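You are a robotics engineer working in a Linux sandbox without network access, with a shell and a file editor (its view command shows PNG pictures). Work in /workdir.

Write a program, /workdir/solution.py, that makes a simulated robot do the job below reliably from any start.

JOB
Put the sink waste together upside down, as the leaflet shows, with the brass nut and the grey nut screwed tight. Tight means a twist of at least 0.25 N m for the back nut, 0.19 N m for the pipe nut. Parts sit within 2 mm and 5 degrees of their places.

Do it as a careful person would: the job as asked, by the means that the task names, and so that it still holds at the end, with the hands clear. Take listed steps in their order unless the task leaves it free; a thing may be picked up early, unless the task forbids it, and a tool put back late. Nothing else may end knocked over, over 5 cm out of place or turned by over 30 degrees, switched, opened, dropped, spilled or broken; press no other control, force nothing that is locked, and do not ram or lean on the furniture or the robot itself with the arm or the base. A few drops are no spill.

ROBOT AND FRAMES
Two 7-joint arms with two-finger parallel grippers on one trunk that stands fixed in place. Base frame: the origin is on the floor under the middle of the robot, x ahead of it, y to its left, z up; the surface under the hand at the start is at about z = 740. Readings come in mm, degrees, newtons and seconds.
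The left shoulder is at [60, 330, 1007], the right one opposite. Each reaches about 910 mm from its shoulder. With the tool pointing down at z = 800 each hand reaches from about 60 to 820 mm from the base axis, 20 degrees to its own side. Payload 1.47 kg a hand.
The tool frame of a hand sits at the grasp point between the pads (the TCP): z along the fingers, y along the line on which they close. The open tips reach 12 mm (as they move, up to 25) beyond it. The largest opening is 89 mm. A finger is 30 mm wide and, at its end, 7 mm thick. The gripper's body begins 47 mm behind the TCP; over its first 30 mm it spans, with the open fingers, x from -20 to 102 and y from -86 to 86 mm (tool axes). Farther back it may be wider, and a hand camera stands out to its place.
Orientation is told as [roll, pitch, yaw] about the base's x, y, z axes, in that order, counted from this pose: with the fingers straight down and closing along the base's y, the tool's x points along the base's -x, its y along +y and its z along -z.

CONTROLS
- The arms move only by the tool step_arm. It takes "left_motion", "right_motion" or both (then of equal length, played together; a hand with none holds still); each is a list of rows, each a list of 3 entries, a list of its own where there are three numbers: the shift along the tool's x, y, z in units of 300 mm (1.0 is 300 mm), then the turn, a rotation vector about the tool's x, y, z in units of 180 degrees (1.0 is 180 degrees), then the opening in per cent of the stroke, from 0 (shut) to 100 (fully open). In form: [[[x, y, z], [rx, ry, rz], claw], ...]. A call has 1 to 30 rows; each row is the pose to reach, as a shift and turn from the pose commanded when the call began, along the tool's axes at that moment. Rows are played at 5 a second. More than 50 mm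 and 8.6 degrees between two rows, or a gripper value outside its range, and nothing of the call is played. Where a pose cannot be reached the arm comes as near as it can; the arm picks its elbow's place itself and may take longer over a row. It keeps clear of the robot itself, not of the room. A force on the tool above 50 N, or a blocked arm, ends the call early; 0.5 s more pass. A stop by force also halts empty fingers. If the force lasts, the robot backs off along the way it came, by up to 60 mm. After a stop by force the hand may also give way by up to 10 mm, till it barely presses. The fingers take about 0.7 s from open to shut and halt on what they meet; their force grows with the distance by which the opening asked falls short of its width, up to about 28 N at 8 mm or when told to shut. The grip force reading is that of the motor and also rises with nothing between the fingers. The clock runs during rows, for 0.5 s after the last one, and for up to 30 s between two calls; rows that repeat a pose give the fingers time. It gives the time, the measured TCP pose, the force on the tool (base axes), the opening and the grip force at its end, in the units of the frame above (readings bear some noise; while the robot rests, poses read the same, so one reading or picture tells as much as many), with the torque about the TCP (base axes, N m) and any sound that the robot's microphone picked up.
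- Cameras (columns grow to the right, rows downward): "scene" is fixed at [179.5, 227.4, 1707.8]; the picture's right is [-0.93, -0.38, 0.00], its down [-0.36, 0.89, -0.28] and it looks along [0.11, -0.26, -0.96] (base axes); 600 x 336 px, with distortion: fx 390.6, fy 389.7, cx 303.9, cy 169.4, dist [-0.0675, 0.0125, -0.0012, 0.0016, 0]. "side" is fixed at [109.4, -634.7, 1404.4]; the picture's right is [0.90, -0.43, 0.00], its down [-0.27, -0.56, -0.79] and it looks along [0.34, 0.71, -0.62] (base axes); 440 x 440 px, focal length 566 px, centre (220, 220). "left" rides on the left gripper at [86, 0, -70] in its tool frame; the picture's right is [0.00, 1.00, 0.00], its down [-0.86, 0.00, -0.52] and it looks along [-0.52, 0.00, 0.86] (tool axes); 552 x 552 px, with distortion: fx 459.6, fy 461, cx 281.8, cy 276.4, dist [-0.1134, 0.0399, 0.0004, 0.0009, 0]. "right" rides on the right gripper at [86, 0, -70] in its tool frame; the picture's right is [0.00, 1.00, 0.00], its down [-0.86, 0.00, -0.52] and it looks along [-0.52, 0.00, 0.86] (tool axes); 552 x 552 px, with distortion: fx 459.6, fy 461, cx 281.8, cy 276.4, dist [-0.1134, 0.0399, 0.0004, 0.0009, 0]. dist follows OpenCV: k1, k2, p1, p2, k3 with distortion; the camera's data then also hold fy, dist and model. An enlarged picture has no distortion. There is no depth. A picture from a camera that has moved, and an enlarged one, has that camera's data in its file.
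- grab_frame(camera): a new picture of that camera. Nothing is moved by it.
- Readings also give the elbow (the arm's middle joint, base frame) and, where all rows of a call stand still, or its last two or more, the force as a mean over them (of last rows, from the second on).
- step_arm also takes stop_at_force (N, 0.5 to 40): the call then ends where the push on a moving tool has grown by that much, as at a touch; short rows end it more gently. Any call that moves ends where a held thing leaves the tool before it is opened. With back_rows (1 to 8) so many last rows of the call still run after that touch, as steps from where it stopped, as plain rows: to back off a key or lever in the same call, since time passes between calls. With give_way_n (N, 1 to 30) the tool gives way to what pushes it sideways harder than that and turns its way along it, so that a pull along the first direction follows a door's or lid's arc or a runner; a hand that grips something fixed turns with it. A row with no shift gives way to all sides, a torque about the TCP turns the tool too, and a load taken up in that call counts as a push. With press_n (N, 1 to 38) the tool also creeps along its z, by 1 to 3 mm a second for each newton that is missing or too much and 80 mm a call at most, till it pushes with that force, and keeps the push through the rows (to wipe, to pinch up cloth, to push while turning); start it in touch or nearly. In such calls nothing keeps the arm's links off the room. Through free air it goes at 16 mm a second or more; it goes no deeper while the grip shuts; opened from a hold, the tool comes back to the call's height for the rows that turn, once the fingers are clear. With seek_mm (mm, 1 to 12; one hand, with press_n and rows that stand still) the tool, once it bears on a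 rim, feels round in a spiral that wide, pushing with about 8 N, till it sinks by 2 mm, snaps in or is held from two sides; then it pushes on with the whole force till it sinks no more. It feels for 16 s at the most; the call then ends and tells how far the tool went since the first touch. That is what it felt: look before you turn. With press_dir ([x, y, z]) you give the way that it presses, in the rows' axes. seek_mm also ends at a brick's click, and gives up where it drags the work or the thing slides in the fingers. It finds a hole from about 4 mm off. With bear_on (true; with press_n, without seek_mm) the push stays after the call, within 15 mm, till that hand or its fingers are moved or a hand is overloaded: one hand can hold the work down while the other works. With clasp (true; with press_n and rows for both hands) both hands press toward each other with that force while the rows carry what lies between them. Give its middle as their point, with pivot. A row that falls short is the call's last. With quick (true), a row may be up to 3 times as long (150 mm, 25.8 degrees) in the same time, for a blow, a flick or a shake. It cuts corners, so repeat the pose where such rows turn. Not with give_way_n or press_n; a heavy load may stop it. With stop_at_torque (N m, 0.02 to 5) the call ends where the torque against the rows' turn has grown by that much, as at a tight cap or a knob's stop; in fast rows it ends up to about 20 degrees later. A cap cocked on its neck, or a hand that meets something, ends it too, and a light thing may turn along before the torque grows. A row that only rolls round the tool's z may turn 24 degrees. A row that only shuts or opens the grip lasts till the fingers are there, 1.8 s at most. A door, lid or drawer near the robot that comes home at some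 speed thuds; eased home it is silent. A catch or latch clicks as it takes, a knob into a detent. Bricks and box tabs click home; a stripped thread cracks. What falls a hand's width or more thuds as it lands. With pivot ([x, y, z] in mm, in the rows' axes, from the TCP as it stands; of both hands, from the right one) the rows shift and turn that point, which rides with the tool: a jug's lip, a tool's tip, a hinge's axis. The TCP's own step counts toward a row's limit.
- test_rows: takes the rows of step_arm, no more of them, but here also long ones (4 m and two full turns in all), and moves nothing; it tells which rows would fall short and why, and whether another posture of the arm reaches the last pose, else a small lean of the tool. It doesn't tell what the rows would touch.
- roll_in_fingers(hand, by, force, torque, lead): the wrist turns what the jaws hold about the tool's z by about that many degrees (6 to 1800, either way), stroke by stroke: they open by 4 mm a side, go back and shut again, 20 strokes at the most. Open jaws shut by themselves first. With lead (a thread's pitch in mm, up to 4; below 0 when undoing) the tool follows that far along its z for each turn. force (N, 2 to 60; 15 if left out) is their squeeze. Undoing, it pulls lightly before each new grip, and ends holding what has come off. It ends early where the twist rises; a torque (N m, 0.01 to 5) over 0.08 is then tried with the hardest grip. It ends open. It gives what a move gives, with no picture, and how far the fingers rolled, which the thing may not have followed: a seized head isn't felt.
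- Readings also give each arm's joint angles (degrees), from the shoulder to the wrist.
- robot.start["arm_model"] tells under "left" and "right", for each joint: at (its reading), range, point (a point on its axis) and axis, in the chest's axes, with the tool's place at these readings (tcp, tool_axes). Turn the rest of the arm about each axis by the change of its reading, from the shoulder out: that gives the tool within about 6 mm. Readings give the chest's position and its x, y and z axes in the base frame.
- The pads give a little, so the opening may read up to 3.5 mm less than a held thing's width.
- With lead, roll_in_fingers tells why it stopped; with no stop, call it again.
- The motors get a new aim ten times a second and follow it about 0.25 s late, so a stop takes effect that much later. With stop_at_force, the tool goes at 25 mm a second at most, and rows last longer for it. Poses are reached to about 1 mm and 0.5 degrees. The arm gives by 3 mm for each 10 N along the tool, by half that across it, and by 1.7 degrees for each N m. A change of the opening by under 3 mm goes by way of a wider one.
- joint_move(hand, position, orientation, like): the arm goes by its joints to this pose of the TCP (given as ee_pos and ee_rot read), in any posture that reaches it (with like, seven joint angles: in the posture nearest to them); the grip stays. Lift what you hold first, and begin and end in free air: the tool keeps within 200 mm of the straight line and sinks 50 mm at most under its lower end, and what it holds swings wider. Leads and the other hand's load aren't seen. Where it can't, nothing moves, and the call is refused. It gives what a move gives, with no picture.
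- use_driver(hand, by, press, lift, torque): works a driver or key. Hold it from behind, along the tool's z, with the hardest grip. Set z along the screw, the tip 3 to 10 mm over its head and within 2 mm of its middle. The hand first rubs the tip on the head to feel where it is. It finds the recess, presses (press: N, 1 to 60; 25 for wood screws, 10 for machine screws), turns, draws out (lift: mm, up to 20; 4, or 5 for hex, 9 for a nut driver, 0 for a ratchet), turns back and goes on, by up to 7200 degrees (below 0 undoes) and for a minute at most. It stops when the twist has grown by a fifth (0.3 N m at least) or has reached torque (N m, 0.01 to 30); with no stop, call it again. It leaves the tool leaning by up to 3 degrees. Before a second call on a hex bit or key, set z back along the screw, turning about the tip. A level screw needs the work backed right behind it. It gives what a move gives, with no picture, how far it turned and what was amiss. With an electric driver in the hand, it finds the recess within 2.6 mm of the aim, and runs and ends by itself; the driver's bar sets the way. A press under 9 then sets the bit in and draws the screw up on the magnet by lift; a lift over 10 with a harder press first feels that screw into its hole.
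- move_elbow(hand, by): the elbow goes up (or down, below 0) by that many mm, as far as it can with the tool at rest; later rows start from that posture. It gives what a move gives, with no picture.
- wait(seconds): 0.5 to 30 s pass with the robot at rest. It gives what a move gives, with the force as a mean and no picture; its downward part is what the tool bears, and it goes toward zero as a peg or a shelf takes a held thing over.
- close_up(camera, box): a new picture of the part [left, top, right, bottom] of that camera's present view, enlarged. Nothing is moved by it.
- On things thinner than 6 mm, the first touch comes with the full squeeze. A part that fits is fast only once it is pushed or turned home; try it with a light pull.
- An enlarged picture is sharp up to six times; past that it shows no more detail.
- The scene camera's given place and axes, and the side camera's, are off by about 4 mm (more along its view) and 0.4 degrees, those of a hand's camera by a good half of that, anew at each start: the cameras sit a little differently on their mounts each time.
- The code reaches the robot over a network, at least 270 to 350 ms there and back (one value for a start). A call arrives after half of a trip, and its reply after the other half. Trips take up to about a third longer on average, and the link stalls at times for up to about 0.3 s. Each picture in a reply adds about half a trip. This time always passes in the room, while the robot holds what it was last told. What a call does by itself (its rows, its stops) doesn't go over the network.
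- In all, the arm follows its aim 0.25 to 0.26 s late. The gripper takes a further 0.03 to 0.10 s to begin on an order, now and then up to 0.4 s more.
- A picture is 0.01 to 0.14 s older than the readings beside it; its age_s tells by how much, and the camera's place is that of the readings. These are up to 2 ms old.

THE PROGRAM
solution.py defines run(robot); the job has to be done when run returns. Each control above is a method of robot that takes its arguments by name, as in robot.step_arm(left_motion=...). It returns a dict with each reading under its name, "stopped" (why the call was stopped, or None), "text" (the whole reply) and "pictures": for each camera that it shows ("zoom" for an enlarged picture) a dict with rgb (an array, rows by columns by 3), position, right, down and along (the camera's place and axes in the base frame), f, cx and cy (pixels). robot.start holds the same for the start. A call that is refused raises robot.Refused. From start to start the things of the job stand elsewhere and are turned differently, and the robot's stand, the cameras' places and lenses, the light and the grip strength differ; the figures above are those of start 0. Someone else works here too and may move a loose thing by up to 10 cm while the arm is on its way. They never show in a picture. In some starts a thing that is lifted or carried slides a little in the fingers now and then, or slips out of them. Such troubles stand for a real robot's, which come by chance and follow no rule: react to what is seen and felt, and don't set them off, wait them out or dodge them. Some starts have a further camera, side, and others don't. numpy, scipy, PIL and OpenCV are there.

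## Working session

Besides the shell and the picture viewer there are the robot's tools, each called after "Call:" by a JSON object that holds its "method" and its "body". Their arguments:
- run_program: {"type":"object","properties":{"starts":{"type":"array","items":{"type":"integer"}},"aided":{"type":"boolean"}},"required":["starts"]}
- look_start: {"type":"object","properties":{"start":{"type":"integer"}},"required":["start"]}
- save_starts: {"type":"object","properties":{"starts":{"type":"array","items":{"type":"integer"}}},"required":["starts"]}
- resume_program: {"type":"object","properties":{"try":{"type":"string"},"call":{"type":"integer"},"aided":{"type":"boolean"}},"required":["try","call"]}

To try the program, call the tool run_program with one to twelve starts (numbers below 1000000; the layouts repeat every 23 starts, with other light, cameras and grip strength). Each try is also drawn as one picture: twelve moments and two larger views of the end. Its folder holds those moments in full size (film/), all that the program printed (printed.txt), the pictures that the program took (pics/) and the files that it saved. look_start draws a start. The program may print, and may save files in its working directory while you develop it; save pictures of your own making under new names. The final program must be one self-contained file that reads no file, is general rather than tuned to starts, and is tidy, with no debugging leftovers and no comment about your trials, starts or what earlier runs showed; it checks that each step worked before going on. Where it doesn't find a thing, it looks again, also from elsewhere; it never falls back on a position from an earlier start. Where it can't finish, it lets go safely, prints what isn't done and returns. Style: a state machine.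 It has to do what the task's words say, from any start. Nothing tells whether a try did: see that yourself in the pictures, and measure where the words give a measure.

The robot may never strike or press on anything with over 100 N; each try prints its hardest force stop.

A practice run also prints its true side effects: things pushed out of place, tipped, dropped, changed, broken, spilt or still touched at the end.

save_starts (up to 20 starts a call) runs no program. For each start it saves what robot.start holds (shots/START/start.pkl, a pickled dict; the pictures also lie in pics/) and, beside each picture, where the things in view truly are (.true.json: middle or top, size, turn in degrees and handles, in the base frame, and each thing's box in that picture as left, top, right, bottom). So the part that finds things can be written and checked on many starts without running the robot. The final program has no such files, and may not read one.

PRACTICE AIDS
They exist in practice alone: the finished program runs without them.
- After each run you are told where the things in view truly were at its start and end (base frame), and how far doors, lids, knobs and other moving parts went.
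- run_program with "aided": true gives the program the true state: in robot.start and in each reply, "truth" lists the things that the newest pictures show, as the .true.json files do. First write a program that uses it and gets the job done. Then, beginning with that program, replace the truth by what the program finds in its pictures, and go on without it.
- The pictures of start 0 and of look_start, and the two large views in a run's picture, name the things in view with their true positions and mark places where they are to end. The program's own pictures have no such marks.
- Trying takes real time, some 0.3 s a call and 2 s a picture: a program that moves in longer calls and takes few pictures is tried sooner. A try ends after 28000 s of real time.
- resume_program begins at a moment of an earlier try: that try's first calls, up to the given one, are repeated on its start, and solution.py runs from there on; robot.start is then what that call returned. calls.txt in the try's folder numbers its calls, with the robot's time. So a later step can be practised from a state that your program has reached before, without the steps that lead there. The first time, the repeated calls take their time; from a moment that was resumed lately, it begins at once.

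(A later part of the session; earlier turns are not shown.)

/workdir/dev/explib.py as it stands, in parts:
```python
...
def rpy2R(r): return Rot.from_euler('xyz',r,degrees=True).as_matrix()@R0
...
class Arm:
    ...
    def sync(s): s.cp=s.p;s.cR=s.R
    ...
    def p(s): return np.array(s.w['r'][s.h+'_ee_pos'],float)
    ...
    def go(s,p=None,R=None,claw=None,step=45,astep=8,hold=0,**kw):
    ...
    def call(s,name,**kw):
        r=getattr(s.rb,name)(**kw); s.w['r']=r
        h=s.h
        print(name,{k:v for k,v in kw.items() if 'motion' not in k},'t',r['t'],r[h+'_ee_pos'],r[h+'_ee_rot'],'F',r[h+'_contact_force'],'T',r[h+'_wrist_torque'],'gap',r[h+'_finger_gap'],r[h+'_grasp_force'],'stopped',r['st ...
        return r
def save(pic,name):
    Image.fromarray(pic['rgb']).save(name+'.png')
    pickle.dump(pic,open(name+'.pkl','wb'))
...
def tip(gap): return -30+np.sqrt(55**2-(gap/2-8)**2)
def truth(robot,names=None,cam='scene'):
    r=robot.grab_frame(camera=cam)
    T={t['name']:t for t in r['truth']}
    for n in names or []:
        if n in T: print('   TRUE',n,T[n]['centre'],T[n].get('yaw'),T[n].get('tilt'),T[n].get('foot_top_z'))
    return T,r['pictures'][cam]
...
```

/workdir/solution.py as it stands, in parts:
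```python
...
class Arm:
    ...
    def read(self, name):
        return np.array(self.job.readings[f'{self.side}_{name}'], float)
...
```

View /workdir/view/m.png

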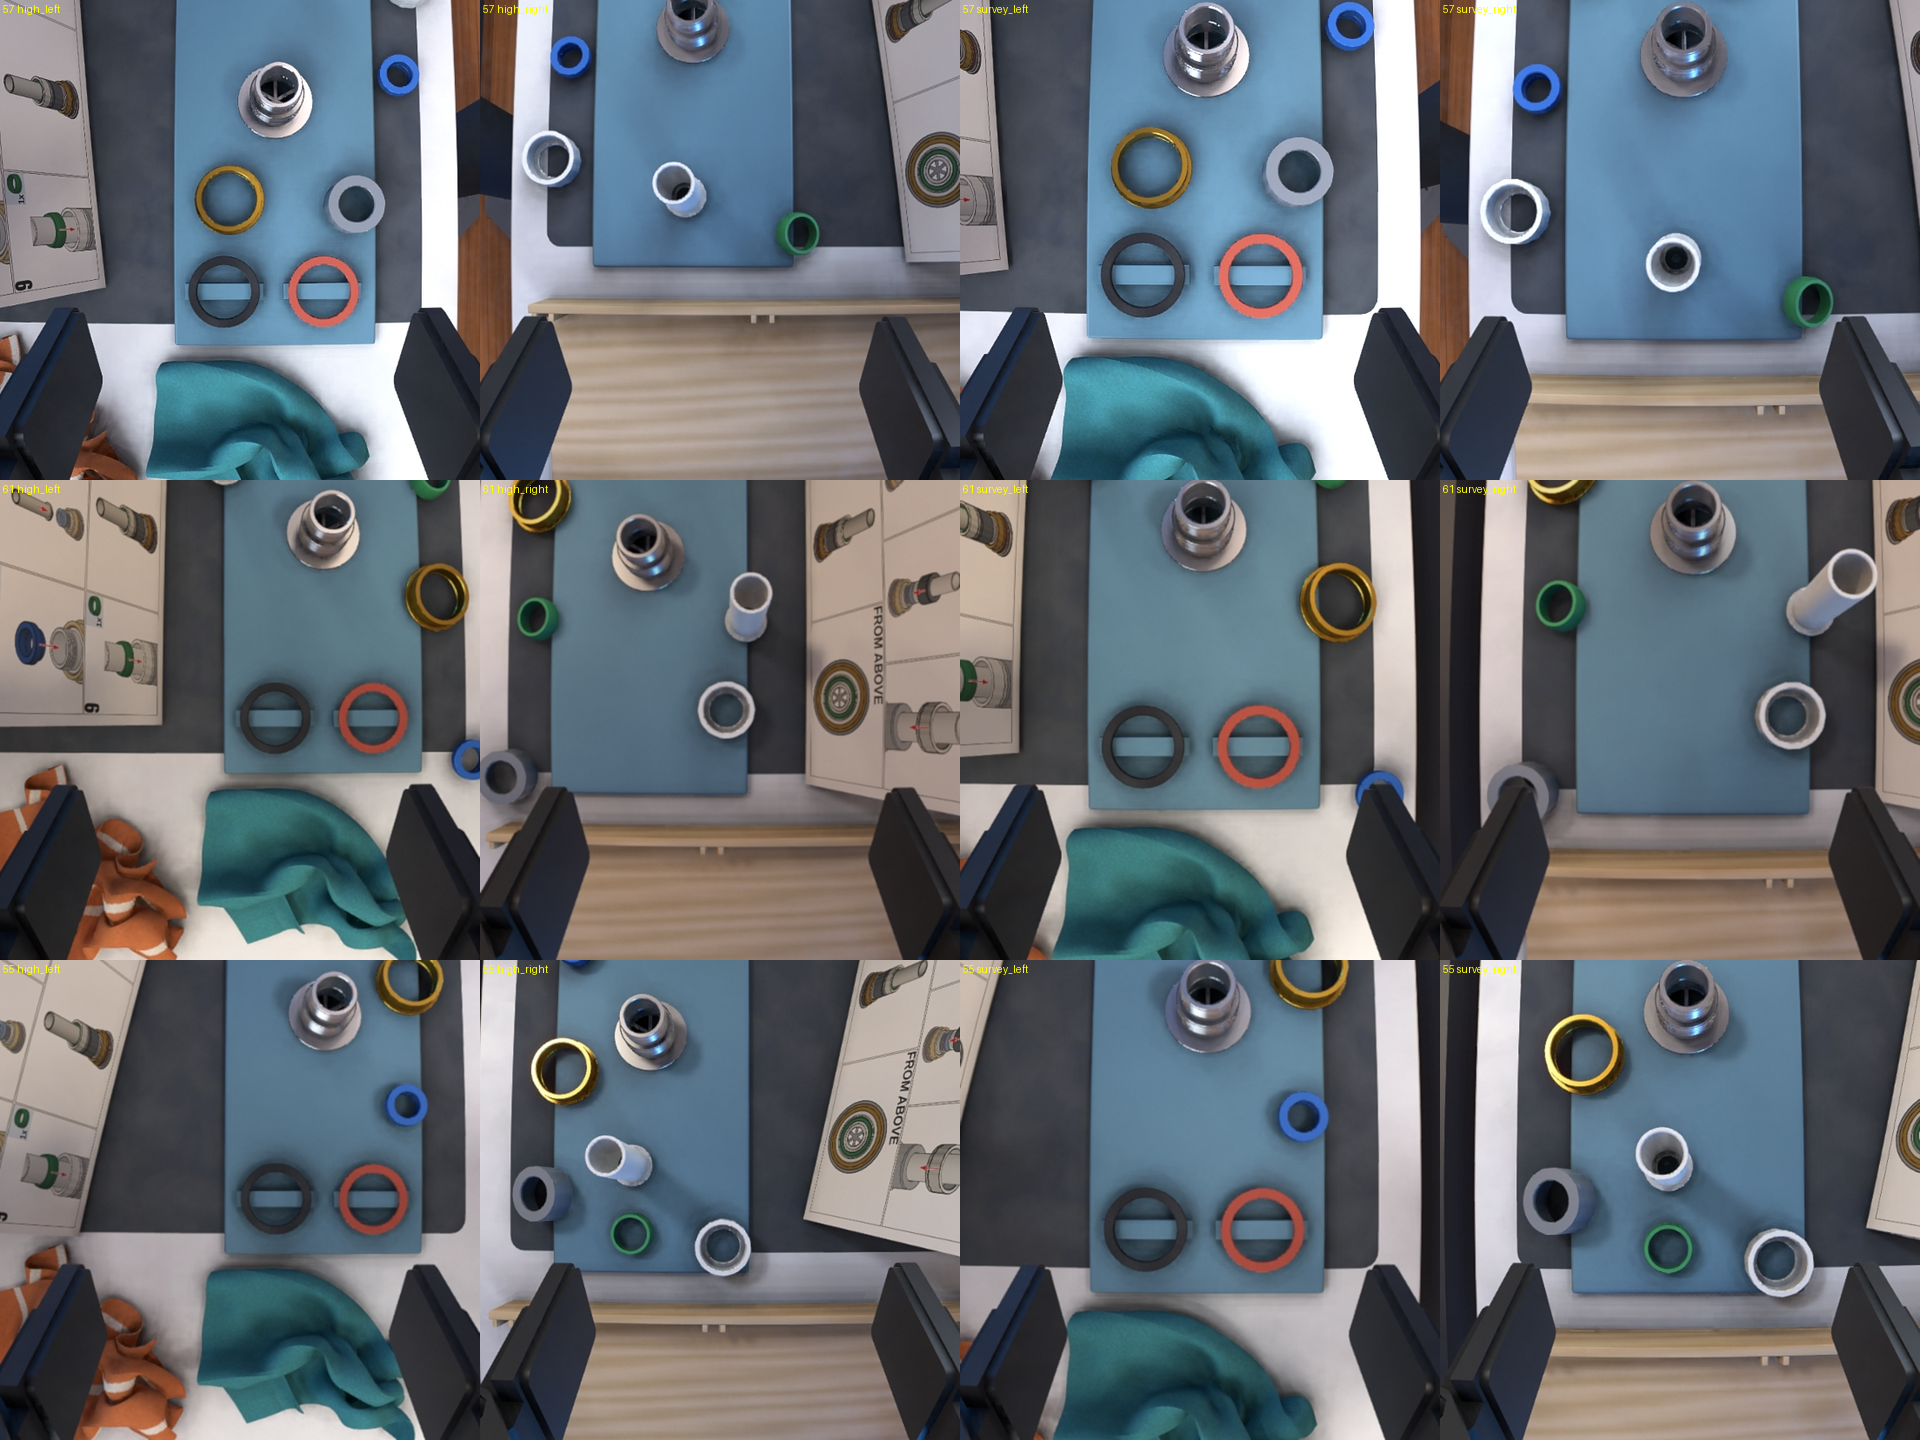

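View /workdir/start0/pics/000_side.png

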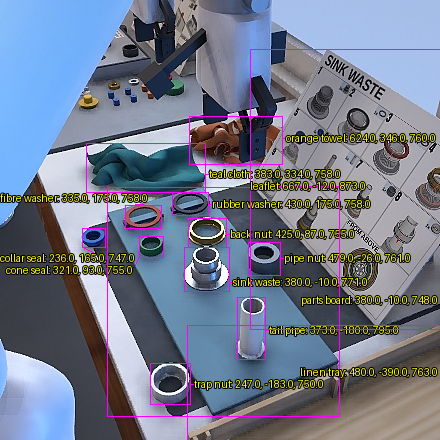

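```bash
cd /workdir; cat dev/explib.py dev/e1.py dev/e2.py; ls runs | head -30; tail -5 runs/013_start0/calls.txt; sed -n 225,235p runs/013_start0/calls.txt
```

```text
import numpy as np, cv2, pickle
from scipy.spatial.transform import Rotation as Rot
from PIL import Image
R0=np.diag([-1.,1.,-1.])
def rpy2R(r): return Rot.from_euler('xyz',r,degrees=True).as_matrix()@R0
def R2rpy(R): return Rot.from_matrix(R@R0).as_euler('xyz',degrees=True)
class Arm:
    def __init__(s,rb,hand,world):
        s.rb=rb;s.h=hand;s.w=world;s.claw=100;s.sync()
    def sync(s): s.cp=s.p;s.cR=s.R
    @property
    def p(s): return np.array(s.w['r'][s.h+'_ee_pos'],float)
    @property
    def R(s): return rpy2R(s.w['r'][s.h+'_ee_rot'])
    def go(s,p=None,R=None,claw=None,step=45,astep=8,hold=0,**kw):
        p0,Ra=s.cp,s.cR
        p=p0 if p is None else np.array(p,float); R=Ra if R is None else R
        if claw is not None: s.claw=claw
        d=Ra.T@(p-p0); rv=Rot.from_matrix(Ra.T@R).as_rotvec(degrees=True)
        n=int(max(1,np.ceil(np.linalg.norm(d)/step),np.ceil(np.linalg.norm(rv)/astep)))
        if n+hold>30:
            s.go(p0+(p-p0)/2,Ra@Rot.from_rotvec(rv/2,degrees=True).as_matrix(),claw,step,astep,**kw)
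            return s.go(p,R,claw,step,astep,hold,**kw)
        rows=[[list(d*k/n/300),list(rv*k/n/180),s.claw] for k in range(1,n+1)]
        rows+= [rows[-1]]*hold
        r=s.call('step_arm',**{s.h+'_motion':rows},**kw)
        s.cp,s.cR=p,R
        if r['stopped']: s.sync()
        print('     err',(s.p-s.cp).round(1),Rot.from_matrix(s.R@s.cR.T).as_rotvec(degrees=True).round(1))
        return r
    def call(s,name,**kw):
        r=getattr(s.rb,name)(**kw); s.w['r']=r
        h=s.h
        print(name,{k:v for k,v in kw.items() if 'motion' not in k},'t',r['t'],r[h+'_ee_pos'],r[h+'_ee_rot'],'F',r[h+'_contact_force'],'T',r[h+'_wrist_torque'],'gap',r[h+'_finger_gap'],r[h+'_grasp_force'],'stopped',r['stopped'],list(r.get('pictures',{})))
        return r
def save(pic,name):
    Image.fromarray(pic['rgb']).save(name+'.png')
    pickle.dump(pic,open(name+'.pkl','wb'))
def proj(pic,P):
    P=np.atleast_2d(P)-pic['position']
    x=P@pic['right'];y=P@pic['down'];z=P@pic['along']
    x=x/z;y=y/z
    if 'dist' in pic:
        k1,k2,p1,p2,k3=pic['dist'];r2=x*x+y*y;f=1+k1*r2+k2*r2*r2+k3*r2**3
        x,y=x*f+2*p1*x*y+p2*(r2+2*x*x),y*f+p1*(r2+2*y*y)+2*p2*x*y
    return np.c_[pic['f']*x+pic['cx'],pic.get('fy',pic['f'])*y+pic['cy']]
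CAM=np.array([86.,0,-70]); CAL=np.array([-0.518,0,0.855])
def zoom_at(robot,cam,pic,P,half):
    u,v=proj(pic,P)[0]
    z=(np.array(P)-pic['position'])@pic['along']
    h=half*pic['f']/z
    b=[int(max(0,u-h)),int(max(0,v-h)),int(min(551,u+h)),int(min(551,v+h))]
    return robot.close_up(camera=cam,box=b)['pictures']['zoom']
def aim(P,rpy,dist):
    R=rpy2R(rpy)
    return np.array(P)-R@(CAM+CAL*dist),R
def tip(gap): return -30+np.sqrt(55**2-(gap/2-8)**2)
def truth(robot,names=None,cam='scene'):
    r=robot.grab_frame(camera=cam)
    T={t['name']:t for t in r['truth']}
    for n in names or []:
        if n in T: print('   TRUE',n,T[n]['centre'],T[n].get('yaw'),T[n].get('tilt'),T[n].get('foot_top_z'))
    return T,r['pictures'][cam]
def fine(a,p,R,**kw):
    a.go(p,R,hold=3,**kw)
    return a.go(p,R,hold=2)
def row(d=(0,0,0),a=0,c=0): return [[x/300 for x in d],[0,0,a/180],c]
def press(L,N,it=3):
    for i in range(it):
        F=np.array(L.w['r'].get(L.h+'_mean force',L.w['r'][L.h+'_contact_force']))
        e=L.R.T@(F-[0,0,N]); d=e*[.15,.15,.3]
        if np.abs(e).max()<1.5: break
        L.call('step_arm',**{L.h+'_motion':[row(d/2)]+[row(d)]*3})
def run(robot):
    w={'r':robot.wait(seconds=0.5)}
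    Rr=Arm(robot,'right',w);L=Arm(robot,'left',w)
    n='back nut'
    for N,ths in ((15,(.1,.15,.2,.25)),(25,(.2,.25,.3,.35)),(36,(.3,.35,.4,.45,.5))):
      for th in ths:
        T,_=truth(robot,[n,'sink waste'],'left')
        c=T[n]['centre']
        L.sync(); L.go([c[0],c[1],T[n]['foot_top_z'][0]+5+tip(62)],rpy2R([0,0,60]),claw=84,astep=8,hold=1)
        L.call('step_arm',left_motion=[row()]*2)
        press(L,N,4)
        r=L.call('step_arm',left_motion=[row((0,0,0),1*j) for j in range(1,21)],stop_at_torque=th)
        st=r['stopped']
        print('RESULT',N,th,st)
        press(L,0,2)
        L.call('step_arm',left_motion=[row(c=84)]*2)
        if not st: break
    T,_=truth(robot,[n,'sink waste'],'left')
def row(d=(0,0,0),a=0,c=0): return [[x/300 for x in d],[0,0,a/180],c]
def tilted(th,ph):
    th,ph=np.radians([th,ph])
    z=np.array([np.sin(th)*np.cos(ph),np.sin(th)*np.sin(ph),-np.cos(th)]);x=np.array([np.cos(th)*np.cos(ph),np.cos(th)*np.sin(ph),np.sin(th)])
    return np.c_[x,np.cross(z,x),z]
def null(L,it=3):
    for i in range(it):
        F=np.array(L.w['r'].get(L.h+'_mean force',L.w['r'][L.h+'_contact_force']))
        e=L.R.T@F; d=e*[.15,.15,.3]*1.5
        if np.abs(e).max()<2: break
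        L.call('step_arm',**{L.h+'_motion':[row(d/2)]+[row(d)]*3})
def run(robot):
    w={'r':robot.wait(seconds=0.5)}
    Rr=Arm(robot,'right',w);L=Arm(robot,'left',w)
    n='back nut'
    T,_=truth(robot,[n,'sink waste'],'left')
    c=T[n]['centre']
    L.sync(); L.go([c[0],c[1],765+tip(62)],rpy2R([0,0,0]),claw=84,astep=8,hold=1)
    L.call('step_arm',left_motion=[row()]*3); L.claw=0
    L.go([c[0],c[1],765+tip(62)+180],claw=0)
    L.go([450,-40,765+tip(62)+180],claw=0,hold=2)
    ax=L.p.copy()
    Rg=tilted(90,45)
    tgt=np.array([ax[0],ax[1],ax[2]-tip(62)-17-11])
    print(Rr.p,tgt)
    Rr.call('joint_move',hand='right',position=list(tgt-Rg[:,2]*110),orientation=list(R2rpy(Rg)))
    Rr.sync()
    Rr.go(tgt-Rg[:,2]*20,Rg,claw=100,step=20,hold=2)
    Rr.sync();Rr.go(tgt,Rg,claw=100,step=10,hold=2)
    Rr.sync();Rr.go(tgt,Rg,claw=100,step=10,hold=2)
    T,pic=truth(robot,[n,'sink waste'],'right'); save(pic,'r0')
    Rr.call('step_arm',right_motion=[row()]*3)
    null(L)
    T,pic=truth(robot,[n,'sink waste'],'right'); save(pic,'r1')
    def turn(a,k,rows=3):
        for i in range(k):
            r=L.call('step_arm',left_motion=[row((0,0,0),a*j/rows) for j in range(1,rows+1)])
            T,_=truth(robot,[],'right')
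            print('CURVE',a,'tool',r['left_ee_rot'][2],'Tz',r['left_wrist_torque'][2],'F',r['left_contact_force'],'nut',T[n]['yaw'],'waste',T['sink waste']['yaw'],'rel',T['sink waste']['yaw']-T[n]['yaw'],r['text'][-100:] if 'ound' in r['text'] else '')
    turn(1,3);turn(-1,14)
    turn(-3,4);null(L)
    turn(3,4);turn(1,30)
003_start0
004_start0
005_start0
006_start2
007_start0
008_start0
009_start0
010_start8
011_start0
012_start0
013_start0
014_start0
015_start23
015_start26
016_start46
016_start47
016_start48
016_start49
016_start50
016_start51
016_start52
016_start53
016_start54
016_start55
016_start56
016_start57
017_start58
017_start59
017_start60
017_start61
226 421.4 s step_arm
227 423.1 s step_arm
228 424.8 s step_arm
229 427.5 s step_arm
230 427.9 s grab_frame
225 414.2 s step_arm
226 421.4 s step_arm
227 423.1 s step_arm
228 424.8 s step_arm
229 427.5 s step_arm
230 427.9 s grab_frame
```

```bash
cd /workdir; cp solution.py dev/solution_collect.py; cat > dev/e3.py <<'EOF'
def row(d=(0,0,0),a=0,c=0): return [[x/300 for x in d],[0,0,a/180],c]
ALL=['sink waste','collar seal','tail pipe','pipe nut','trap nut','cone seal']
def carry(robot,L,n,gap,above_foot,W,zfoot,yaw=60,safe=960,pitch=0):
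    T,_=truth(robot,[n],'scene')
    if n not in T: T,_=truth(robot,[n],'side')
    c=T[n]['centre']; f=T[n]['foot_top_z'][0]
    R=rpy2R([0,0,yaw]); L.sync()
    L.go([L.p[0],L.p[1],safe],claw=100); L.go([c[0],c[1],safe],R,claw=min(100,(gap+16)/.89),hold=2); L.sync()
    z=f+above_foot+tip(gap)
    L.go([c[0],c[1],z+25],R,hold=2); L.sync(); L.go([c[0],c[1],z],R,hold=2,step=10); L.sync(); L.go([c[0],c[1],z],R,hold=2)
    L.call('step_arm',left_motion=[row()]*3); L.claw=0; L.sync()
    L.go([c[0],c[1],safe+30],R,hold=1); L.sync()
    L.go([W[0],W[1],safe+30],R,hold=2); L.sync()
    L.go([W[0],W[1],zfoot+above_foot+tip(gap)],R,hold=3); L.sync(); L.go([W[0],W[1],zfoot+above_foot+tip(gap)],R,hold=2); L.sync()
    T,pic=truth(robot,[n,'sink waste'],'left')
    d=np.array(T['sink waste']['centre'])-T[n]['centre']; d[2]=0
    L.go(L.p+d,hold=3); L.sync()
    T,pic=truth(robot,[n,'sink waste'],'left'); save(pic,n+'_above')
def down(robot,L,n,dist,f=6):
    for k in range(int(dist/2)):
        r=L.call('step_arm',left_motion=[row((0,0,1)),row((0,0,2)),row((0,0,2)),row((0,0,2))])
        if r['left_contact_force'][2]>f: break
    T,pic=truth(robot,[n,'sink waste'],'left'); save(pic,n+'_in')
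def release(robot,L,n,gap):
    L.claw=(gap+14)/.89
    L.call('step_arm',left_motion=[row(c=L.claw)]*4); L.sync()
    T,pic=truth(robot,[n,'sink waste'],'left')
    L.go(L.p+[0,0,110],hold=1)
    T,pic=truth(robot,ALL,'left'); save(pic,n+'_done')
def run(robot):
    w={'r':robot.wait(seconds=0.5)}
    L=Arm(robot,'left',w)
    T,_=truth(robot,ALL,'left'); W=T['sink waste']['centre']
    carry(robot,L,'collar seal',41,9,W,800); down(robot,L,'collar seal',20,12); release(robot,L,'collar seal',41)
    carry(robot,L,'tail pipe',32,65,W,808,yaw=0); down(robot,L,'tail pipe',20,12); release(robot,L,'tail pipe',32)
    carry(robot,L,'pipe nut',53,15,W,896,yaw=0); down(robot,L,'pipe nut',40,6); release(robot,L,'pipe nut',53)
    save(robot.grab_frame(camera='side')['pictures']['side'],'side')
EOF
cat dev/explib.py dev/e3.py > solution.py
```

```text
(no output)
```

Call:
{"method": "resume_program", "body": {"try": "013_start0", "call": 230, "aided": true}}

```text
start 0: the program ran to its end; ended at 580 s after 100 calls; force stops 0; side effects: none; picture: runs/018_start0/film.png
truly, at the start (base frame, mm): rubber washer middle [430.0, 175.0, 758.0], turned -90.0 degrees; fibre washer middle [335.0, 175.0, 758.0], turned -90.0 degrees; collar seal middle [236.0, 165.0, 747.0], turned 45.0 degrees; tail pipe middle [373.0, -180.0, 795.0], turned 45.0 degrees; trap nut middle [247.0, -183.0, 750.0], turned -47.0 degrees; cone seal middle [321.0, 93.0, 755.0], turned 125.0 degrees; back nut middle [425.0, 87.0, 755.0], turned -90.0 degrees; pipe nut middle [479.0, -26.0, 761.0], turned 149.0 degrees; teal cloth middle [383.0, 334.0, 758.0]; sink waste middle [380.0, -10.0, 771.0], turned -90.0 degrees; parts board middle [380.0, -10.0, 748.0], turned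 -90.0 degrees; leaflet middle [667.0, -12.0, 873.0], turned -91.0 degrees; orange towel middle [624.0, 346.0, 760.0]; linen tray middle [480.0, -390.0, 763.0], turned -90.0 degrees
truly, at the end (base frame, mm): rubber washer middle [377.0, -27.0, 753.0], turned -170.0 degrees; fibre washer middle [378.0, -27.0, 758.0], turned -172.0 degrees; collar seal middle [377.0, -26.0, 794.0], turned 46.0 degrees; tail pipe middle [374.0, -183.0, 795.0], turned 45.0 degrees; trap nut middle [247.0, -183.0, 750.0], turned -47.0 degrees; cone seal middle [322.0, 90.0, 755.0], turned 125.0 degrees; back nut middle [377.0, -27.0, 767.0], turned -174.0 degrees; pipe nut middle [377.0, -27.0, 805.0], turned 146.0 degrees; sink waste middle [377.0, -27.0, 771.0], turned -168.0 degrees; parts board middle [381.0, -13.0, 748.0], turned -90.0 degrees; linen tray middle [480.0, -390.0, 763.0], turned -90.0 degrees; leaflet middle [667.0, -12.0, 873.0], turned -91.0 degrees; divider middle [390.0, -550.0, 774.0], turned 0.0 degrees; divider middle [390.0, -595.0, 774.0], turned 0.0 degrees; slotted block middle [390.0, -595.0, 749.0], turned 0.0 degrees; teal cloth middle [383.0, 334.0, 758.0]
[]
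step_arm {} t 555.2 [376.7, -28.7, 914.6] [0.2, -0.1, 0.0] F [-0.4, -0.5, -0.8] T [-0.02, 0.02, 0.02] gap 53.1 27.6 stopped None []
step_arm {} t 556.9 [376.4, -28.8, 912.1] [0.2, -0.1, 0.0] F [0.2, -0.6, -0.4] T [-0.01, 0.0, 0.02] gap 53.1 27.8 stopped None []
step_arm {} t 558.5 [376.2, -28.3, 910.4] [0.2, -0.1, 0.0] F [-0.1, -0.2, -0.4] T [-0.01, 0.01, -0.01] gap 53.1 27.4 stopped None []
step_arm {} t 560.1 [376.3, -28.3, 908.3] [0.2, -0.1, 0.0] F [-0.6, -1.0, -0.1] T [-0.03, -0.01, -0.02] gap 53.1 27.7 stopped None []
step_arm {} t 561.8 [376.3, -28.2, 906.1] [0.2, -0.1, 0.0] F [-0.3, 0.5, -0.1] T [0.03, 0.04, 0.0] gap 53.1 28.3 stopped None []
step_arm {} t 563.5 [376.6, -28.2, 904.0] [0.2, -0.1, 0.0] F [0.3, 0.4, 0.0] T [0.01, 0.05, 0.01] gap 53.1 28.0 stopped None []
step_arm {} t 565.1 [376.3, -28.4, 902.4] [0.2, -0.1, 0.0] F [-0.3, 0.4, 0.2] T [0.03, -0.03, 0.0] gap 53.1 27.8 stopped None []
step_arm {} t 566.8 [376.5, -28.3, 900.1] [0.2, -0.1, 0.0] F [0.5, -0.2, -0.7] T [-0.04, -0.01, -0.02] gap 53.1 27.7 stopped None []
step_arm {} t 568.4 [376.7, -28.2, 898.8] [0.2, -0.1, 0.0] F [0.1, -0.9, -1.5] T [0.01, 0.01, 0.03] gap 53.1 27.6 stopped None []
step_arm {} t 570.1 [376.7, -28.3, 896.5] [0.2, -0.1, 0.0] F [-0.1, 0.2, 0.5] T [0.02, 0.0, 0.0] gap 53.1 28.3 stopped None []
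step_arm {} t 571.8 [376.9, -28.3, 894.2] [0.2, -0.1, 0.0] F [0.1, -0.1, 0.1] T [0.03, -0.02, -0.03] gap 53.1 27.4 stopped None []
step_arm {} t 573.4 [376.9, -28.6, 892.2] [0.2, -0.1, 0.0] F [0.1, -0.2, -1.0] T [0.01, 0.02, 0.01] gap 53.1 28.1 stopped None []
   TRUE pipe nut [377.0, -28.0, 868.0] 148.0 1 [855.0, 882.0]
   TRUE sink waste [377.0, -27.0, 771.0] -168.0 0 [748.0, 794.0]
step_arm {} t 576.1 [376.9, -28.5, 892.2] [-0.3, -0.2, 0.0] F [-0.1, 0.3, -0.9] T [-0.03, -0.01, -0.03] gap 67.3 0.1 stopped None []
   TRUE pipe nut [377.0, -27.0, 805.0] 146.0 0 [792.0, 818.0]
   TRUE sink waste [377.0, -27.0, 771.0] -168.0 0 [748.0, 794.0]
step_arm {} t 578.2 [376.7, -28.8, 1003.0] [-0.3, -0.2, 0.0] F [0.1, 0.9, 0.2] T [0.03, 0.0, 0.01] gap 67.3 0.0 stopped None []
     err [-0.2 -0.3  0.8] [0. 0. 0.]
   TRUE sink waste [377.0, -27.0, 771.0] -168.0 0 [748.0, 794.0]
   TRUE collar seal [377.0, -26.0, 794.0] 46.0 0 [787.0, 802.0]
   TRUE tail pipe [374.0, -183.0, 795.0] 45.0 0 [748.0, 843.0]
   TRUE pipe nut [377.0, -27.0, 805.0] 146.0 0 [792.0, 818.0]
   TRUE trap nut [247.0, -183.0, 750.0] -47.0 0 [740.0, 760.0]
   TRUE cone seal [322.0, 90.0, 755.0] 125.0 0 [748.0, 762.0]
```

```bash
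cd /workdir; grep -v '^     err' runs/018_start0/printed.txt | cut -c1-175 | sed -n 1,105p
```

```text
   TRUE sink waste [377.0, -26.0, 771.0] -168.0 0 [748.0, 794.0]
   TRUE collar seal [236.0, 165.0, 747.0] 45.0 0 [740.0, 755.0]
   TRUE tail pipe [374.0, -183.0, 795.0] 45.0 0 [748.0, 843.0]
   TRUE pipe nut [480.0, -28.0, 761.0] 148.0 0 [748.0, 774.0]
   TRUE trap nut [247.0, -183.0, 750.0] -47.0 0 [740.0, 760.0]
   TRUE cone seal [322.0, 90.0, 755.0] 125.0 0 [748.0, 762.0]
   TRUE collar seal [236.0, 165.0, 747.0] 45.0 0 [740.0, 755.0]
step_arm {} t 433.6 [376.0, -25.3, 954.2] [-0.2, -0.4, 27.0] F [-1.0, 0.4, -0.7] T [0.03, 0.05, 0.0] gap 89.0 0.0 stopped None []
step_arm {} t 436.1 [236.2, 167.8, 955.3] [0.1, 0.1, 59.9] F [0.9, -0.6, 0.0] T [0.0, 0.01, -0.02] gap 56.9 0.1 stopped None []
step_arm {} t 438.1 [237.2, 165.2, 798.3] [-0.1, -0.1, 59.9] F [0.3, 0.8, 0.1] T [0.02, -0.01, 0.03] gap 56.9 0.1 stopped None []
step_arm {} t 440.0 [235.6, 165.0, 772.3] [-0.1, -0.1, 59.9] F [-0.7, -0.6, 0.3] T [-0.01, 0.0, 0.01] gap 56.9 0.0 stopped None []
step_arm {} t 441.5 [235.9, 164.1, 772.3] [0.1, 0.1, 60.2] F [-0.3, 0.5, 0.0] T [-0.03, 0.03, -0.02] gap 56.9 0.2 stopped None []
step_arm {} t 443.1 [235.9, 164.1, 772.3] [0.1, 0.1, 60.2] F [0.8, -0.2, 0.0] T [0.02, 0.01, -0.01] gap 40.1 27.9 stopped None []
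step_arm {} t 445.1 [236.1, 165.1, 990.0] [0.1, 0.1, 60.2] F [-0.5, 0.7, 0.0] T [0.0, -0.02, -0.02] gap 40.1 27.8 stopped None []
step_arm {} t 447.5 [376.5, -26.3, 990.1] [-0.1, -0.2, 59.7] F [0.2, 0.0, 0.0] T [0.01, -0.01, 0.02] gap 40.1 28.2 stopped None []
step_arm {} t 449.8 [376.7, -26.0, 831.7] [0.2, 0.1, 60.1] F [-0.1, -0.1, 0.0] T [0.01, 0.01, -0.04] gap 40.1 27.4 stopped None []
step_arm {} t 451.2 [376.9, -26.0, 832.9] [0.2, 0.1, 60.1] F [0.0, 0.6, 0.2] T [-0.03, 0.01, 0.01] gap 40.1 27.8 stopped None []
   TRUE collar seal [377.0, -25.0, 808.0] 45.0 0 [801.0, 816.0]
   TRUE sink waste [377.0, -26.0, 771.0] -168.0 0 [748.0, 794.0]
step_arm {} t 453.5 [376.8, -27.2, 832.8] [0.2, 0.1, 60.1] F [-0.5, -0.3, 0.3] T [-0.02, -0.04, 0.01] gap 40.1 28.0 stopped None []
   TRUE collar seal [377.0, -26.0, 808.0] 45.0 0 [801.0, 816.0]
   TRUE sink waste [377.0, -26.0, 771.0] -168.0 0 [748.0, 794.0]
step_arm {} t 455.9 [376.7, -27.2, 831.6] [0.2, 0.1, 60.1] F [0.5, -0.1, 0.1] T [-0.02, -0.01, -0.01] gap 40.1 27.7 stopped None []
step_arm {} t 457.6 [376.8, -27.2, 829.2] [0.2, 0.1, 60.1] F [-0.5, 0.2, 0.1] T [0.01, 0.0, 0.02] gap 40.1 28.0 stopped None []
step_arm {} t 459.2 [376.9, -27.2, 828.3] [0.2, 0.1, 60.1] F [-0.2, 0.4, -0.6] T [-0.04, -0.01, 0.01] gap 40.1 27.9 stopped None []
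step_arm {} t 460.9 [376.1, -27.5, 825.7] [0.2, 0.1, 60.1] F [0.5, 0.2, -1.0] T [0.01, -0.01, 0.0] gap 40.1 28.6 stopped None []
step_arm {} t 462.5 [376.6, -27.3, 824.8] [0.2, 0.1, 60.1] F [-0.1, 1.7, 4.1] T [-0.02, -0.01, 0.0] gap 40.1 27.6 stopped None []
step_arm {} t 464.1 [376.8, -27.2, 824.1] [0.2, 0.1, 60.0] F [0.3, 2.3, 5.9] T [0.03, 0.04, -0.03] gap 40.1 27.7 stopped None []
step_arm {} t 465.8 [376.9, -27.4, 820.0] [-0.4, 0.0, 60.1] F [0.0, 0.0, 1.8] T [0.05, 0.0, 0.01] gap 40.1 28.2 stopped None []
step_arm {} t 467.5 [376.9, -27.5, 819.5] [-0.3, -0.1, 60.1] F [-0.3, -0.2, 4.2] T [0.06, 0.02, 0.03] gap 40.1 28.1 stopped None []
step_arm {} t 469.1 [376.6, -27.6, 819.1] [-0.3, 0.0, 60.1] F [-0.1, 0.1, 6.6] T [0.12, 0.08, 0.0] gap 40.1 28.0 stopped None []
step_arm {} t 470.8 [376.8, -27.7, 818.9] [0.0, -0.1, 60.0] F [-1.2, 1.1, 11.3] T [0.16, 0.22, -0.02] gap 40.1 27.7 stopped None []
   TRUE collar seal [377.0, -27.0, 795.0] 45.0 0 [787.0, 802.0]
   TRUE sink waste [377.0, -27.0, 771.0] -168.0 0 [748.0, 794.0]
step_arm {} t 474.3 [376.6, -27.2, 819.0] [-0.2, 0.0, 60.0] F [-0.2, 0.4, -0.1] T [0.02, -0.02, -0.03] gap 55.3 0.1 stopped None []
   TRUE collar seal [377.0, -26.0, 794.0] 46.0 0 [787.0, 802.0]
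   TRUE sink waste [377.0, -27.0, 771.0] -168.0 0 [748.0, 794.0]
step_arm {} t 476.7 [376.8, -27.2, 924.3] [-0.2, 0.0, 60.0] F [-0.1, -0.1, -0.3] T [0.0, 0.02, 0.01] gap 55.3 0.1 stopped None []
   TRUE sink waste [377.0, -27.0, 771.0] -168.0 0 [748.0, 794.0]
   TRUE collar seal [377.0, -26.0, 794.0] 46.0 0 [787.0, 802.0]
   TRUE tail pipe [374.0, -183.0, 795.0] 45.0 0 [748.0, 843.0]
   TRUE pipe nut [480.0, -29.0, 761.0] 148.0 0 [748.0, 774.0]
   TRUE trap nut [247.0, -183.0, 750.0] -47.0 0 [740.0, 760.0]
   TRUE cone seal [322.0, 90.0, 755.0] 125.0 0 [748.0, 762.0]
   TRUE tail pipe [374.0, -183.0, 795.0] 45.0 0 [748.0, 843.0]
step_arm {} t 479.6 [376.5, -27.5, 959.0] [-0.2, 0.0, 60.1] F [0.0, 0.2, 0.1] T [-0.03, 0.02, 0.01] gap 89.1 0.1 stopped None []
step_arm {} t 481.7 [375.7, -122.1, 959.5] [0.0, 0.0, 23.3] F [-0.3, 0.6, -0.5] T [-0.02, 0.01, -0.01] gap 47.8 0.1 stopped None []
step_arm {} t 482.8 [376.5, -122.8, 958.0] [-0.4, 0.0, 23.2] F [0.5, -0.2, -0.7] T [-0.03, -0.02, -0.02] gap 47.8 0.0 stopped None []
step_arm {} t 483.9 [377.8, -123.7, 956.1] [-0.4, 0.0, 22.7] F [-0.6, 0.2, 0.2] T [0.02, -0.03, 0.0] gap 47.8 0.0 stopped None []
step_arm {} t 484.9 [379.1, -124.0, 954.1] [-0.4, 0.0, 22.8] F [0.1, 0.3, -0.2] T [-0.01, -0.03, -0.01] gap 47.8 0.1 stopped None []
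step_arm {} t 486.8 [378.6, -124.3, 953.7] [-0.8, 0.0, 22.6] F [-0.2, 0.2, 0.8] T [0.01, -0.02, 0.01] gap 0.0 22.4 stopped None []
step_arm {} t 487.8 [378.6, -124.3, 953.7] [-0.8, 0.0, 22.6] F [0.0, 0.1, 0.2] T [0.01, -0.02, -0.02] gap 0.0 23.3 stopped None []
step_arm {} t 489.6 [378.6, -25.9, 990.8] [0.0, -0.1, 0.0] F [-0.1, 0.2, -0.7] T [-0.02, -0.04, -0.01] gap 0.0 23.1 stopped None []
step_arm {} t 491.7 [375.8, -25.3, 897.0] [0.0, 0.2, -0.1] F [-1.1, 0.3, 0.3] T [-0.03, 0.05, -0.03] gap 0.0 22.3 stopped None []
step_arm {} t 493.2 [377.0, -26.0, 897.1] [0.0, 0.2, -0.1] F [0.2, 0.1, 0.1] T [-0.03, 0.01, 0.0] gap 0.0 22.7 stopped None []
   TRUE tail pipe [374.0, -183.0, 795.0] 45.0 0 [748.0, 843.0]
   TRUE sink waste [377.0, -27.0, 771.0] -168.0 0 [748.0, 794.0]
step_arm {} t 495.9 [380.6, 131.0, 895.9] [0.0, 0.2, -0.1] F [-0.6, -0.2, 0.3] T [0.04, -0.05, -0.01] gap 0.0 22.5 stopped None []
   TRUE tail pipe [374.0, -183.0, 795.0] 45.0 0 [748.0, 843.0]
   TRUE sink waste [377.0, -27.0, 771.0] -168.0 0 [748.0, 794.0]
step_arm {} t 498.3 [380.6, 130.7, 895.3] [0.0, 0.2, -0.1] F [0.6, -0.1, 0.0] T [0.02, -0.02, -0.02] gap 0.0 22.8 stopped None []
step_arm {} t 500.1 [379.8, 130.4, 893.8] [0.0, 0.2, -0.1] F [-0.5, -0.3, -0.4] T [0.03, -0.01, 0.01] gap 0.0 22.1 stopped None []
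step_arm {} t 501.7 [380.0, 130.4, 891.7] [0.0, 0.2, -0.1] F [0.5, -0.3, -0.6] T [-0.03, -0.03, 0.0] gap 0.0 22.7 stopped None []
step_arm {} t 503.4 [380.3, 130.3, 889.4] [0.0, 0.2, -0.1] F [-0.3, -0.4, -0.6] T [0.01, 0.03, 0.02] gap 0.0 22.6 stopped None []
step_arm {} t 505.1 [380.3, 130.3, 888.4] [0.0, 0.2, -0.1] F [0.8, 0.5, 0.8] T [0.0, 0.01, 0.02] gap 0.0 22.5 stopped None []
step_arm {} t 506.8 [380.3, 130.3, 885.9] [0.0, 0.2, -0.1] F [0.4, 0.4, 0.2] T [0.0, 0.01, 0.0] gap 0.0 21.9 stopped None []
step_arm {} t 508.4 [379.7, 129.9, 883.6] [0.0, 0.2, -0.1] F [-0.9, -0.7, 0.8] T [0.02, 0.02, 0.01] gap 0.0 22.7 stopped None []
step_arm {} t 510.1 [380.0, 129.8, 881.2] [0.0, 0.2, -0.1] F [-0.4, 0.1, -0.1] T [-0.01, 0.02, 0.02] gap 0.0 22.6 stopped None []
step_arm {} t 511.8 [380.0, 130.1, 879.0] [0.0, 0.2, -0.1] F [-0.3, -0.6, -0.2] T [-0.04, -0.01, 0.03] gap 0.0 22.9 stopped None []
step_arm {} t 513.5 [379.9, 129.8, 878.2] [0.0, 0.2, -0.1] F [0.8, -0.5, 0.4] T [0.0, 0.0, 0.0] gap 0.0 22.9 stopped None []
   TRUE tail pipe [374.0, -183.0, 795.0] 45.0 0 [748.0, 843.0]
   TRUE sink waste [377.0, -27.0, 771.0] -168.0 0 [748.0, 794.0]
step_arm {} t 516.3 [380.1, 129.8, 877.3] [0.0, 0.2, -0.1] F [-0.2, -0.5, 1.1] T [-0.01, 0.01, -0.02] gap 46.0 0.1 stopped None []
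   TRUE tail pipe [374.0, -183.0, 795.0] 45.0 0 [748.0, 843.0]
   TRUE sink waste [377.0, -27.0, 771.0] -168.0 0 [748.0, 794.0]
step_arm {} t 518.5 [378.6, 129.4, 986.7] [-0.1, 0.2, -0.1] F [0.0, -0.3, -0.3] T [0.02, 0.02, 0.02] gap 46.0 0.1 stopped None []
   TRUE sink waste [377.0, -27.0, 771.0] -168.0 0 [748.0, 794.0]
   TRUE collar seal [377.0, -26.0, 794.0] 46.0 0 [787.0, 802.0]
   TRUE tail pipe [374.0, -183.0, 795.0] 45.0 0 [748.0, 843.0]
   TRUE pipe nut [480.0, -29.0, 761.0] 148.0 0 [748.0, 774.0]
   TRUE trap nut [247.0, -183.0, 750.0] -47.0 0 [740.0, 760.0]
   TRUE cone seal [322.0, 90.0, 755.0] 125.0 0 [748.0, 762.0]
   TRUE pipe nut [480.0, -29.0, 761.0] 148.0 0 [748.0, 774.0]
step_arm {} t 520.9 [379.1, 129.5, 960.0] [0.0, 0.3, -0.1] F [0.1, 0.0, 0.4] T [0.0, -0.02, 0.03] gap 89.1 0.0 stopped None []
step_arm {} t 523.1 [480.9, -28.9, 961.6] [0.0, -0.1, -0.1] F [-0.6, 0.2, -0.6] T [-0.03, -0.01, 0.01] gap 69.0 0.1 stopped None []
step_arm {} t 525.2 [480.7, -28.9, 809.9] [0.1, -0.1, 0.0] F [-0.9, -0.3, 0.4] T [0.06, 0.0, -0.03] gap 69.0 0.0 stopped None []
step_arm {} t 527.1 [480.4, -28.2, 784.5] [0.1, -0.1, 0.0] F [0.2, -0.3, -0.2] T [-0.05, 0.03, -0.01] gap 69.0 0.1 stopped None []
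step_arm {} t 528.5 [479.5, -28.4, 784.4] [0.1, -0.1, 0.0] F [0.0, -0.1, -0.7] T [0.01, 0.0, 0.01] gap 69.0 0.0 stopped None []
step_arm {} t 530.2 [479.8, -28.7, 784.6] [0.0, -0.1, 0.0] F [-0.4, 0.8, 0.3] T [0.02, -0.01, -0.01] gap 53.1 28.0 stopped None []
step_arm {} t 532.2 [480.1, -28.8, 989.9] [0.0, -0.1, 0.0] F [-0.1, 0.3, -0.7] T [0.0, 0.0, 0.0] gap 53.1 27.6 stopped None []
step_arm {} t 534.0 [377.6, -25.8, 990.3] [-0.1, 0.4, 0.0] F [0.4, 0.3, -0.6] T [0.02, 0.01, -0.03] gap 53.1 27.5 stopped None []
step_arm {} t 535.9 [376.4, -25.7, 933.3] [0.2, -0.1, 0.0] F [0.2, 0.0, 0.5] T [-0.01, -0.01, 0.0] gap 53.1 27.8 stopped None []
step_arm {} t 537.3 [377.5, -26.7, 932.4] [0.2, -0.1, 0.0] F [-0.2, -0.9, 0.3] T [0.0, -0.02, -0.02] gap 53.1 27.2 stopped None []
   TRUE pipe nut [378.0, -26.0, 909.0] 148.0 1 [895.0, 922.0]
   TRUE sink waste [377.0, -27.0, 771.0] -168.0 0 [748.0, 794.0]
step_arm {} t 539.5 [376.4, -27.7, 932.2] [0.2, -0.1, 0.0] F [-0.3, 0.4, -0.4] T [0.03, 0.01, 0.02] gap 53.1 28.0 stopped None []
   TRUE pipe nut [377.0, -27.0, 908.0] 148.0 1 [895.0, 922.0]
   TRUE sink waste [377.0, -27.0, 771.0] -168.0 0 [748.0, 794.0]
step_arm {} t 542.0 [376.9, -27.8, 930.6] [0.2, -0.1, 0.0] F [0.1, -0.4, 0.2] T [-0.02, 0.05, 0.01] gap 53.1 28.2 stopped None []
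step_arm {} t 543.6 [376.8, -27.7, 928.5] [0.2, -0.1, 0.0] F [-0.2, -0.4, -0.2] T [0.01, 0.02, -0.01] gap 53.1 27.5 stopped None []
step_arm {} t 545.2 [375.8, -27.8, 926.3] [0.1, -0.1, 0.0] F [-0.1, 0.1, -0.8] T [0.01, 0.02, 0.0] gap 53.1 27.8 stopped None []
step_arm {} t 546.9 [376.0, -28.1, 924.9] [0.2, -0.1, 0.0] F [-0.1, -0.3, -0.5] T [-0.02, 0.03, 0.0] gap 53.1 28.1 stopped None []
step_arm {} t 548.6 [376.1, -28.4, 922.5] [0.2, -0.1, 0.0] F [-0.1, 0.5, -0.6] T [0.01, 0.0, 0.01] gap 53.1 28.0 stopped None []
step_arm {} t 550.3 [376.4, -28.6, 920.2] [0.2, -0.1, 0.0] F [0.0, 0.0, -0.1] T [0.02, 0.02, 0.02] gap 53.1 27.5 stopped None []
step_arm {} t 552.0 [376.4, -28.6, 919.1] [0.2, -0.1, 0.0] F [0.3, 1.0, -0.5] T [-0.05, 0.0, -0.01] gap 53.1 27.6 stopped None []
```

```bash
cd /workdir; grep -n -E ' 47[4-9]\.' runs/018_start0/calls.txt; python3 - <<'EOF'
s=open('dev/e3.py').read()
s=s.replace("    carry(robot,L,'collar seal',41,9,W,800); down(robot,L,'collar seal',20,12); release(robot,L,'collar seal',41)\n","    Rr=Arm(robot,'right',w); Rr.go([330,-420,1060],rpy2R([0,0,-60]))\n")
open('dev/e3.py','w').write(s)
EOF
cat dev/explib.py dev/e3.py > solution.py
```

```text
258:258 474.3 s step_arm
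259:259 474.7 s grab_frame
260:260 476.7 s step_arm
261:261 477.0 s grab_frame
262:262 477.9 s grab_frame
263:263 479.6 s step_arm
```

Call:
{"method": "resume_program", "body": {"try": "018_start0", "call": 261, "aided": true}}

```text
start 0: the program ran to its end; ended at 584 s after 72 calls; force stops 0; side effects: none; picture: runs/019_start0/film.png
truly, at the start (base frame, mm): rubber washer middle [430.0, 175.0, 758.0], turned -90.0 degrees; fibre washer middle [335.0, 175.0, 758.0], turned -90.0 degrees; collar seal middle [236.0, 165.0, 747.0], turned 45.0 degrees; tail pipe middle [373.0, -180.0, 795.0], turned 45.0 degrees; trap nut middle [247.0, -183.0, 750.0], turned -47.0 degrees; cone seal middle [321.0, 93.0, 755.0], turned 125.0 degrees; back nut middle [425.0, 87.0, 755.0], turned -90.0 degrees; pipe nut middle [479.0, -26.0, 761.0], turned 149.0 degrees; teal cloth middle [383.0, 334.0, 758.0]; sink waste middle [380.0, -10.0, 771.0], turned -90.0 degrees; parts board middle [380.0, -10.0, 748.0], turned -90.0 degrees; leaflet middle [667.0, -12.0, 873.0], turned -91.0 degrees; orange towel middle [624.0, 346.0, 760.0]; linen tray middle [480.0, -390.0, 763.0], turned -90.0 degrees
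truly, at the end (base frame, mm): rubber washer middle [377.0, -27.0, 753.0], turned -170.0 degrees; fibre washer middle [378.0, -27.0, 758.0], turned -172.0 degrees; collar seal middle [378.0, -27.0, 794.0], turned 45.0 degrees; tail pipe middle [374.0, -183.0, 795.0], turned 45.0 degrees; trap nut middle [247.0, -183.0, 750.0], turned -47.0 degrees; cone seal middle [322.0, 90.0, 755.0], turned 125.0 degrees; back nut middle [377.0, -27.0, 767.0], turned -174.0 degrees; pipe nut middle [377.0, -27.0, 805.0], turned 144.0 degrees; sink waste middle [377.0, -27.0, 771.0], turned -168.0 degrees; parts board middle [381.0, -13.0, 748.0], turned -90.0 degrees; divider middle [390.0, -550.0, 774.0], turned 0.0 degrees; leaflet middle [667.0, -12.0, 873.0], turned -91.0 degrees; divider middle [390.0, -595.0, 774.0], turned 0.0 degrees; linen tray middle [480.0, -390.0, 763.0], turned -90.0 degrees; slotted block middle [390.0, -595.0, 749.0], turned 0.0 degrees; divider middle [390.0, -640.0, 774.0], turned 0.0 degrees
_arm {} t 558.9 [377.3, -27.5, 915.6] [-0.2, 0.3, -0.3] F [0.3, 0.5, -0.6] T [0.0, -0.02, 0.03] gap 52.7 27.8 stopped None []
step_arm {} t 560.6 [377.5, -27.2, 913.5] [-0.2, 0.3, -0.3] F [-0.5, 0.8, 0.7] T [0.01, 0.03, -0.01] gap 52.7 27.7 stopped None []
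step_arm {} t 562.2 [377.6, -27.2, 911.2] [-0.2, 0.3, -0.3] F [-0.9, 0.0, 0.0] T [0.02, -0.02, 0.01] gap 52.7 27.5 stopped None []
step_arm {} t 564.0 [377.8, -27.2, 909.1] [-0.2, 0.3, -0.3] F [0.1, 1.5, -0.1] T [-0.02, -0.02, -0.01] gap 52.7 27.2 stopped None []
step_arm {} t 565.6 [378.0, -27.0, 907.0] [-0.2, 0.3, -0.3] F [0.0, -1.4, 0.5] T [-0.01, 0.0, -0.01] gap 52.7 27.7 stopped None []
step_arm {} t 567.3 [378.2, -27.3, 904.6] [-0.2, 0.3, -0.3] F [0.3, 0.0, 0.5] T [0.0, -0.02, 0.03] gap 52.7 28.0 stopped None []
step_arm {} t 568.9 [378.0, -27.4, 903.5] [-0.2, 0.3, -0.3] F [-0.5, 0.3, -0.6] T [-0.03, 0.02, 0.02] gap 52.7 28.0 stopped None []
step_arm {} t 570.6 [378.2, -27.1, 901.4] [-0.2, 0.3, -0.3] F [0.4, -1.0, -0.3] T [0.02, 0.02, 0.01] gap 52.7 27.4 stopped None []
step_arm {} t 572.3 [378.5, -27.2, 899.0] [-0.2, 0.3, -0.3] F [-0.2, 0.0, -0.3] T [0.03, 0.02, 0.0] gap 52.7 27.6 stopped None []
step_arm {} t 574.0 [377.6, -27.4, 897.0] [-0.2, 0.3, -0.3] F [0.4, 0.0, -0.2] T [0.02, 0.02, -0.03] gap 52.7 27.2 stopped None []
step_arm {} t 575.6 [377.6, -26.7, 895.4] [-0.2, 0.3, -0.3] F [-0.3, 0.0, -0.3] T [-0.01, 0.03, -0.02] gap 52.7 28.1 stopped None []
step_arm {} t 577.3 [377.7, -26.5, 893.3] [-0.2, 0.3, -0.3] F [-0.7, 0.0, -0.1] T [0.0, 0.02, 0.01] gap 52.7 26.6 stopped None []
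   TRUE pipe nut [378.0, -27.0, 870.0] 148.0 1 [857.0, 884.0]
   TRUE sink waste [377.0, -27.0, 771.0] -168.0 0 [748.0, 794.0]
step_arm {} t 580.0 [377.8, -26.5, 893.4] [-0.2, 0.3, -0.3] F [1.2, 0.3, 0.4] T [0.03, 0.01, -0.03] gap 67.2 0.1 stopped None []
   TRUE pipe nut [377.0, -27.0, 805.0] 144.0 0 [792.0, 818.0]
   TRUE sink waste [377.0, -27.0, 771.0] -168.0 0 [748.0, 794.0]
step_arm {} t 582.2 [377.7, -26.9, 1002.6] [0.0, 0.3, -0.3] F [0.5, 0.1, 0.2] T [0.0, 0.0, -0.02] gap 67.2 0.2 stopped None []
     err [-0.1 -0.4 -0.8] [ 0.2 -0.  -0. ]
   TRUE sink waste [377.0, -27.0, 771.0] -168.0 0 [748.0, 794.0]
   TRUE collar seal [378.0, -27.0, 794.0] 45.0 0 [787.0, 802.0]
   TRUE tail pipe [374.0, -183.0, 795.0] 45.0 0 [748.0, 843.0]
   TRUE pipe nut [377.0, -27.0, 805.0] 144.0 0 [792.0, 818.0]
   TRUE trap nut [247.0, -183.0, 750.0] -47.0 0 [740.0, 760.0]
   TRUE cone seal [322.0, 90.0, 755.0] 125.0 0 [748.0, 762.0]
```

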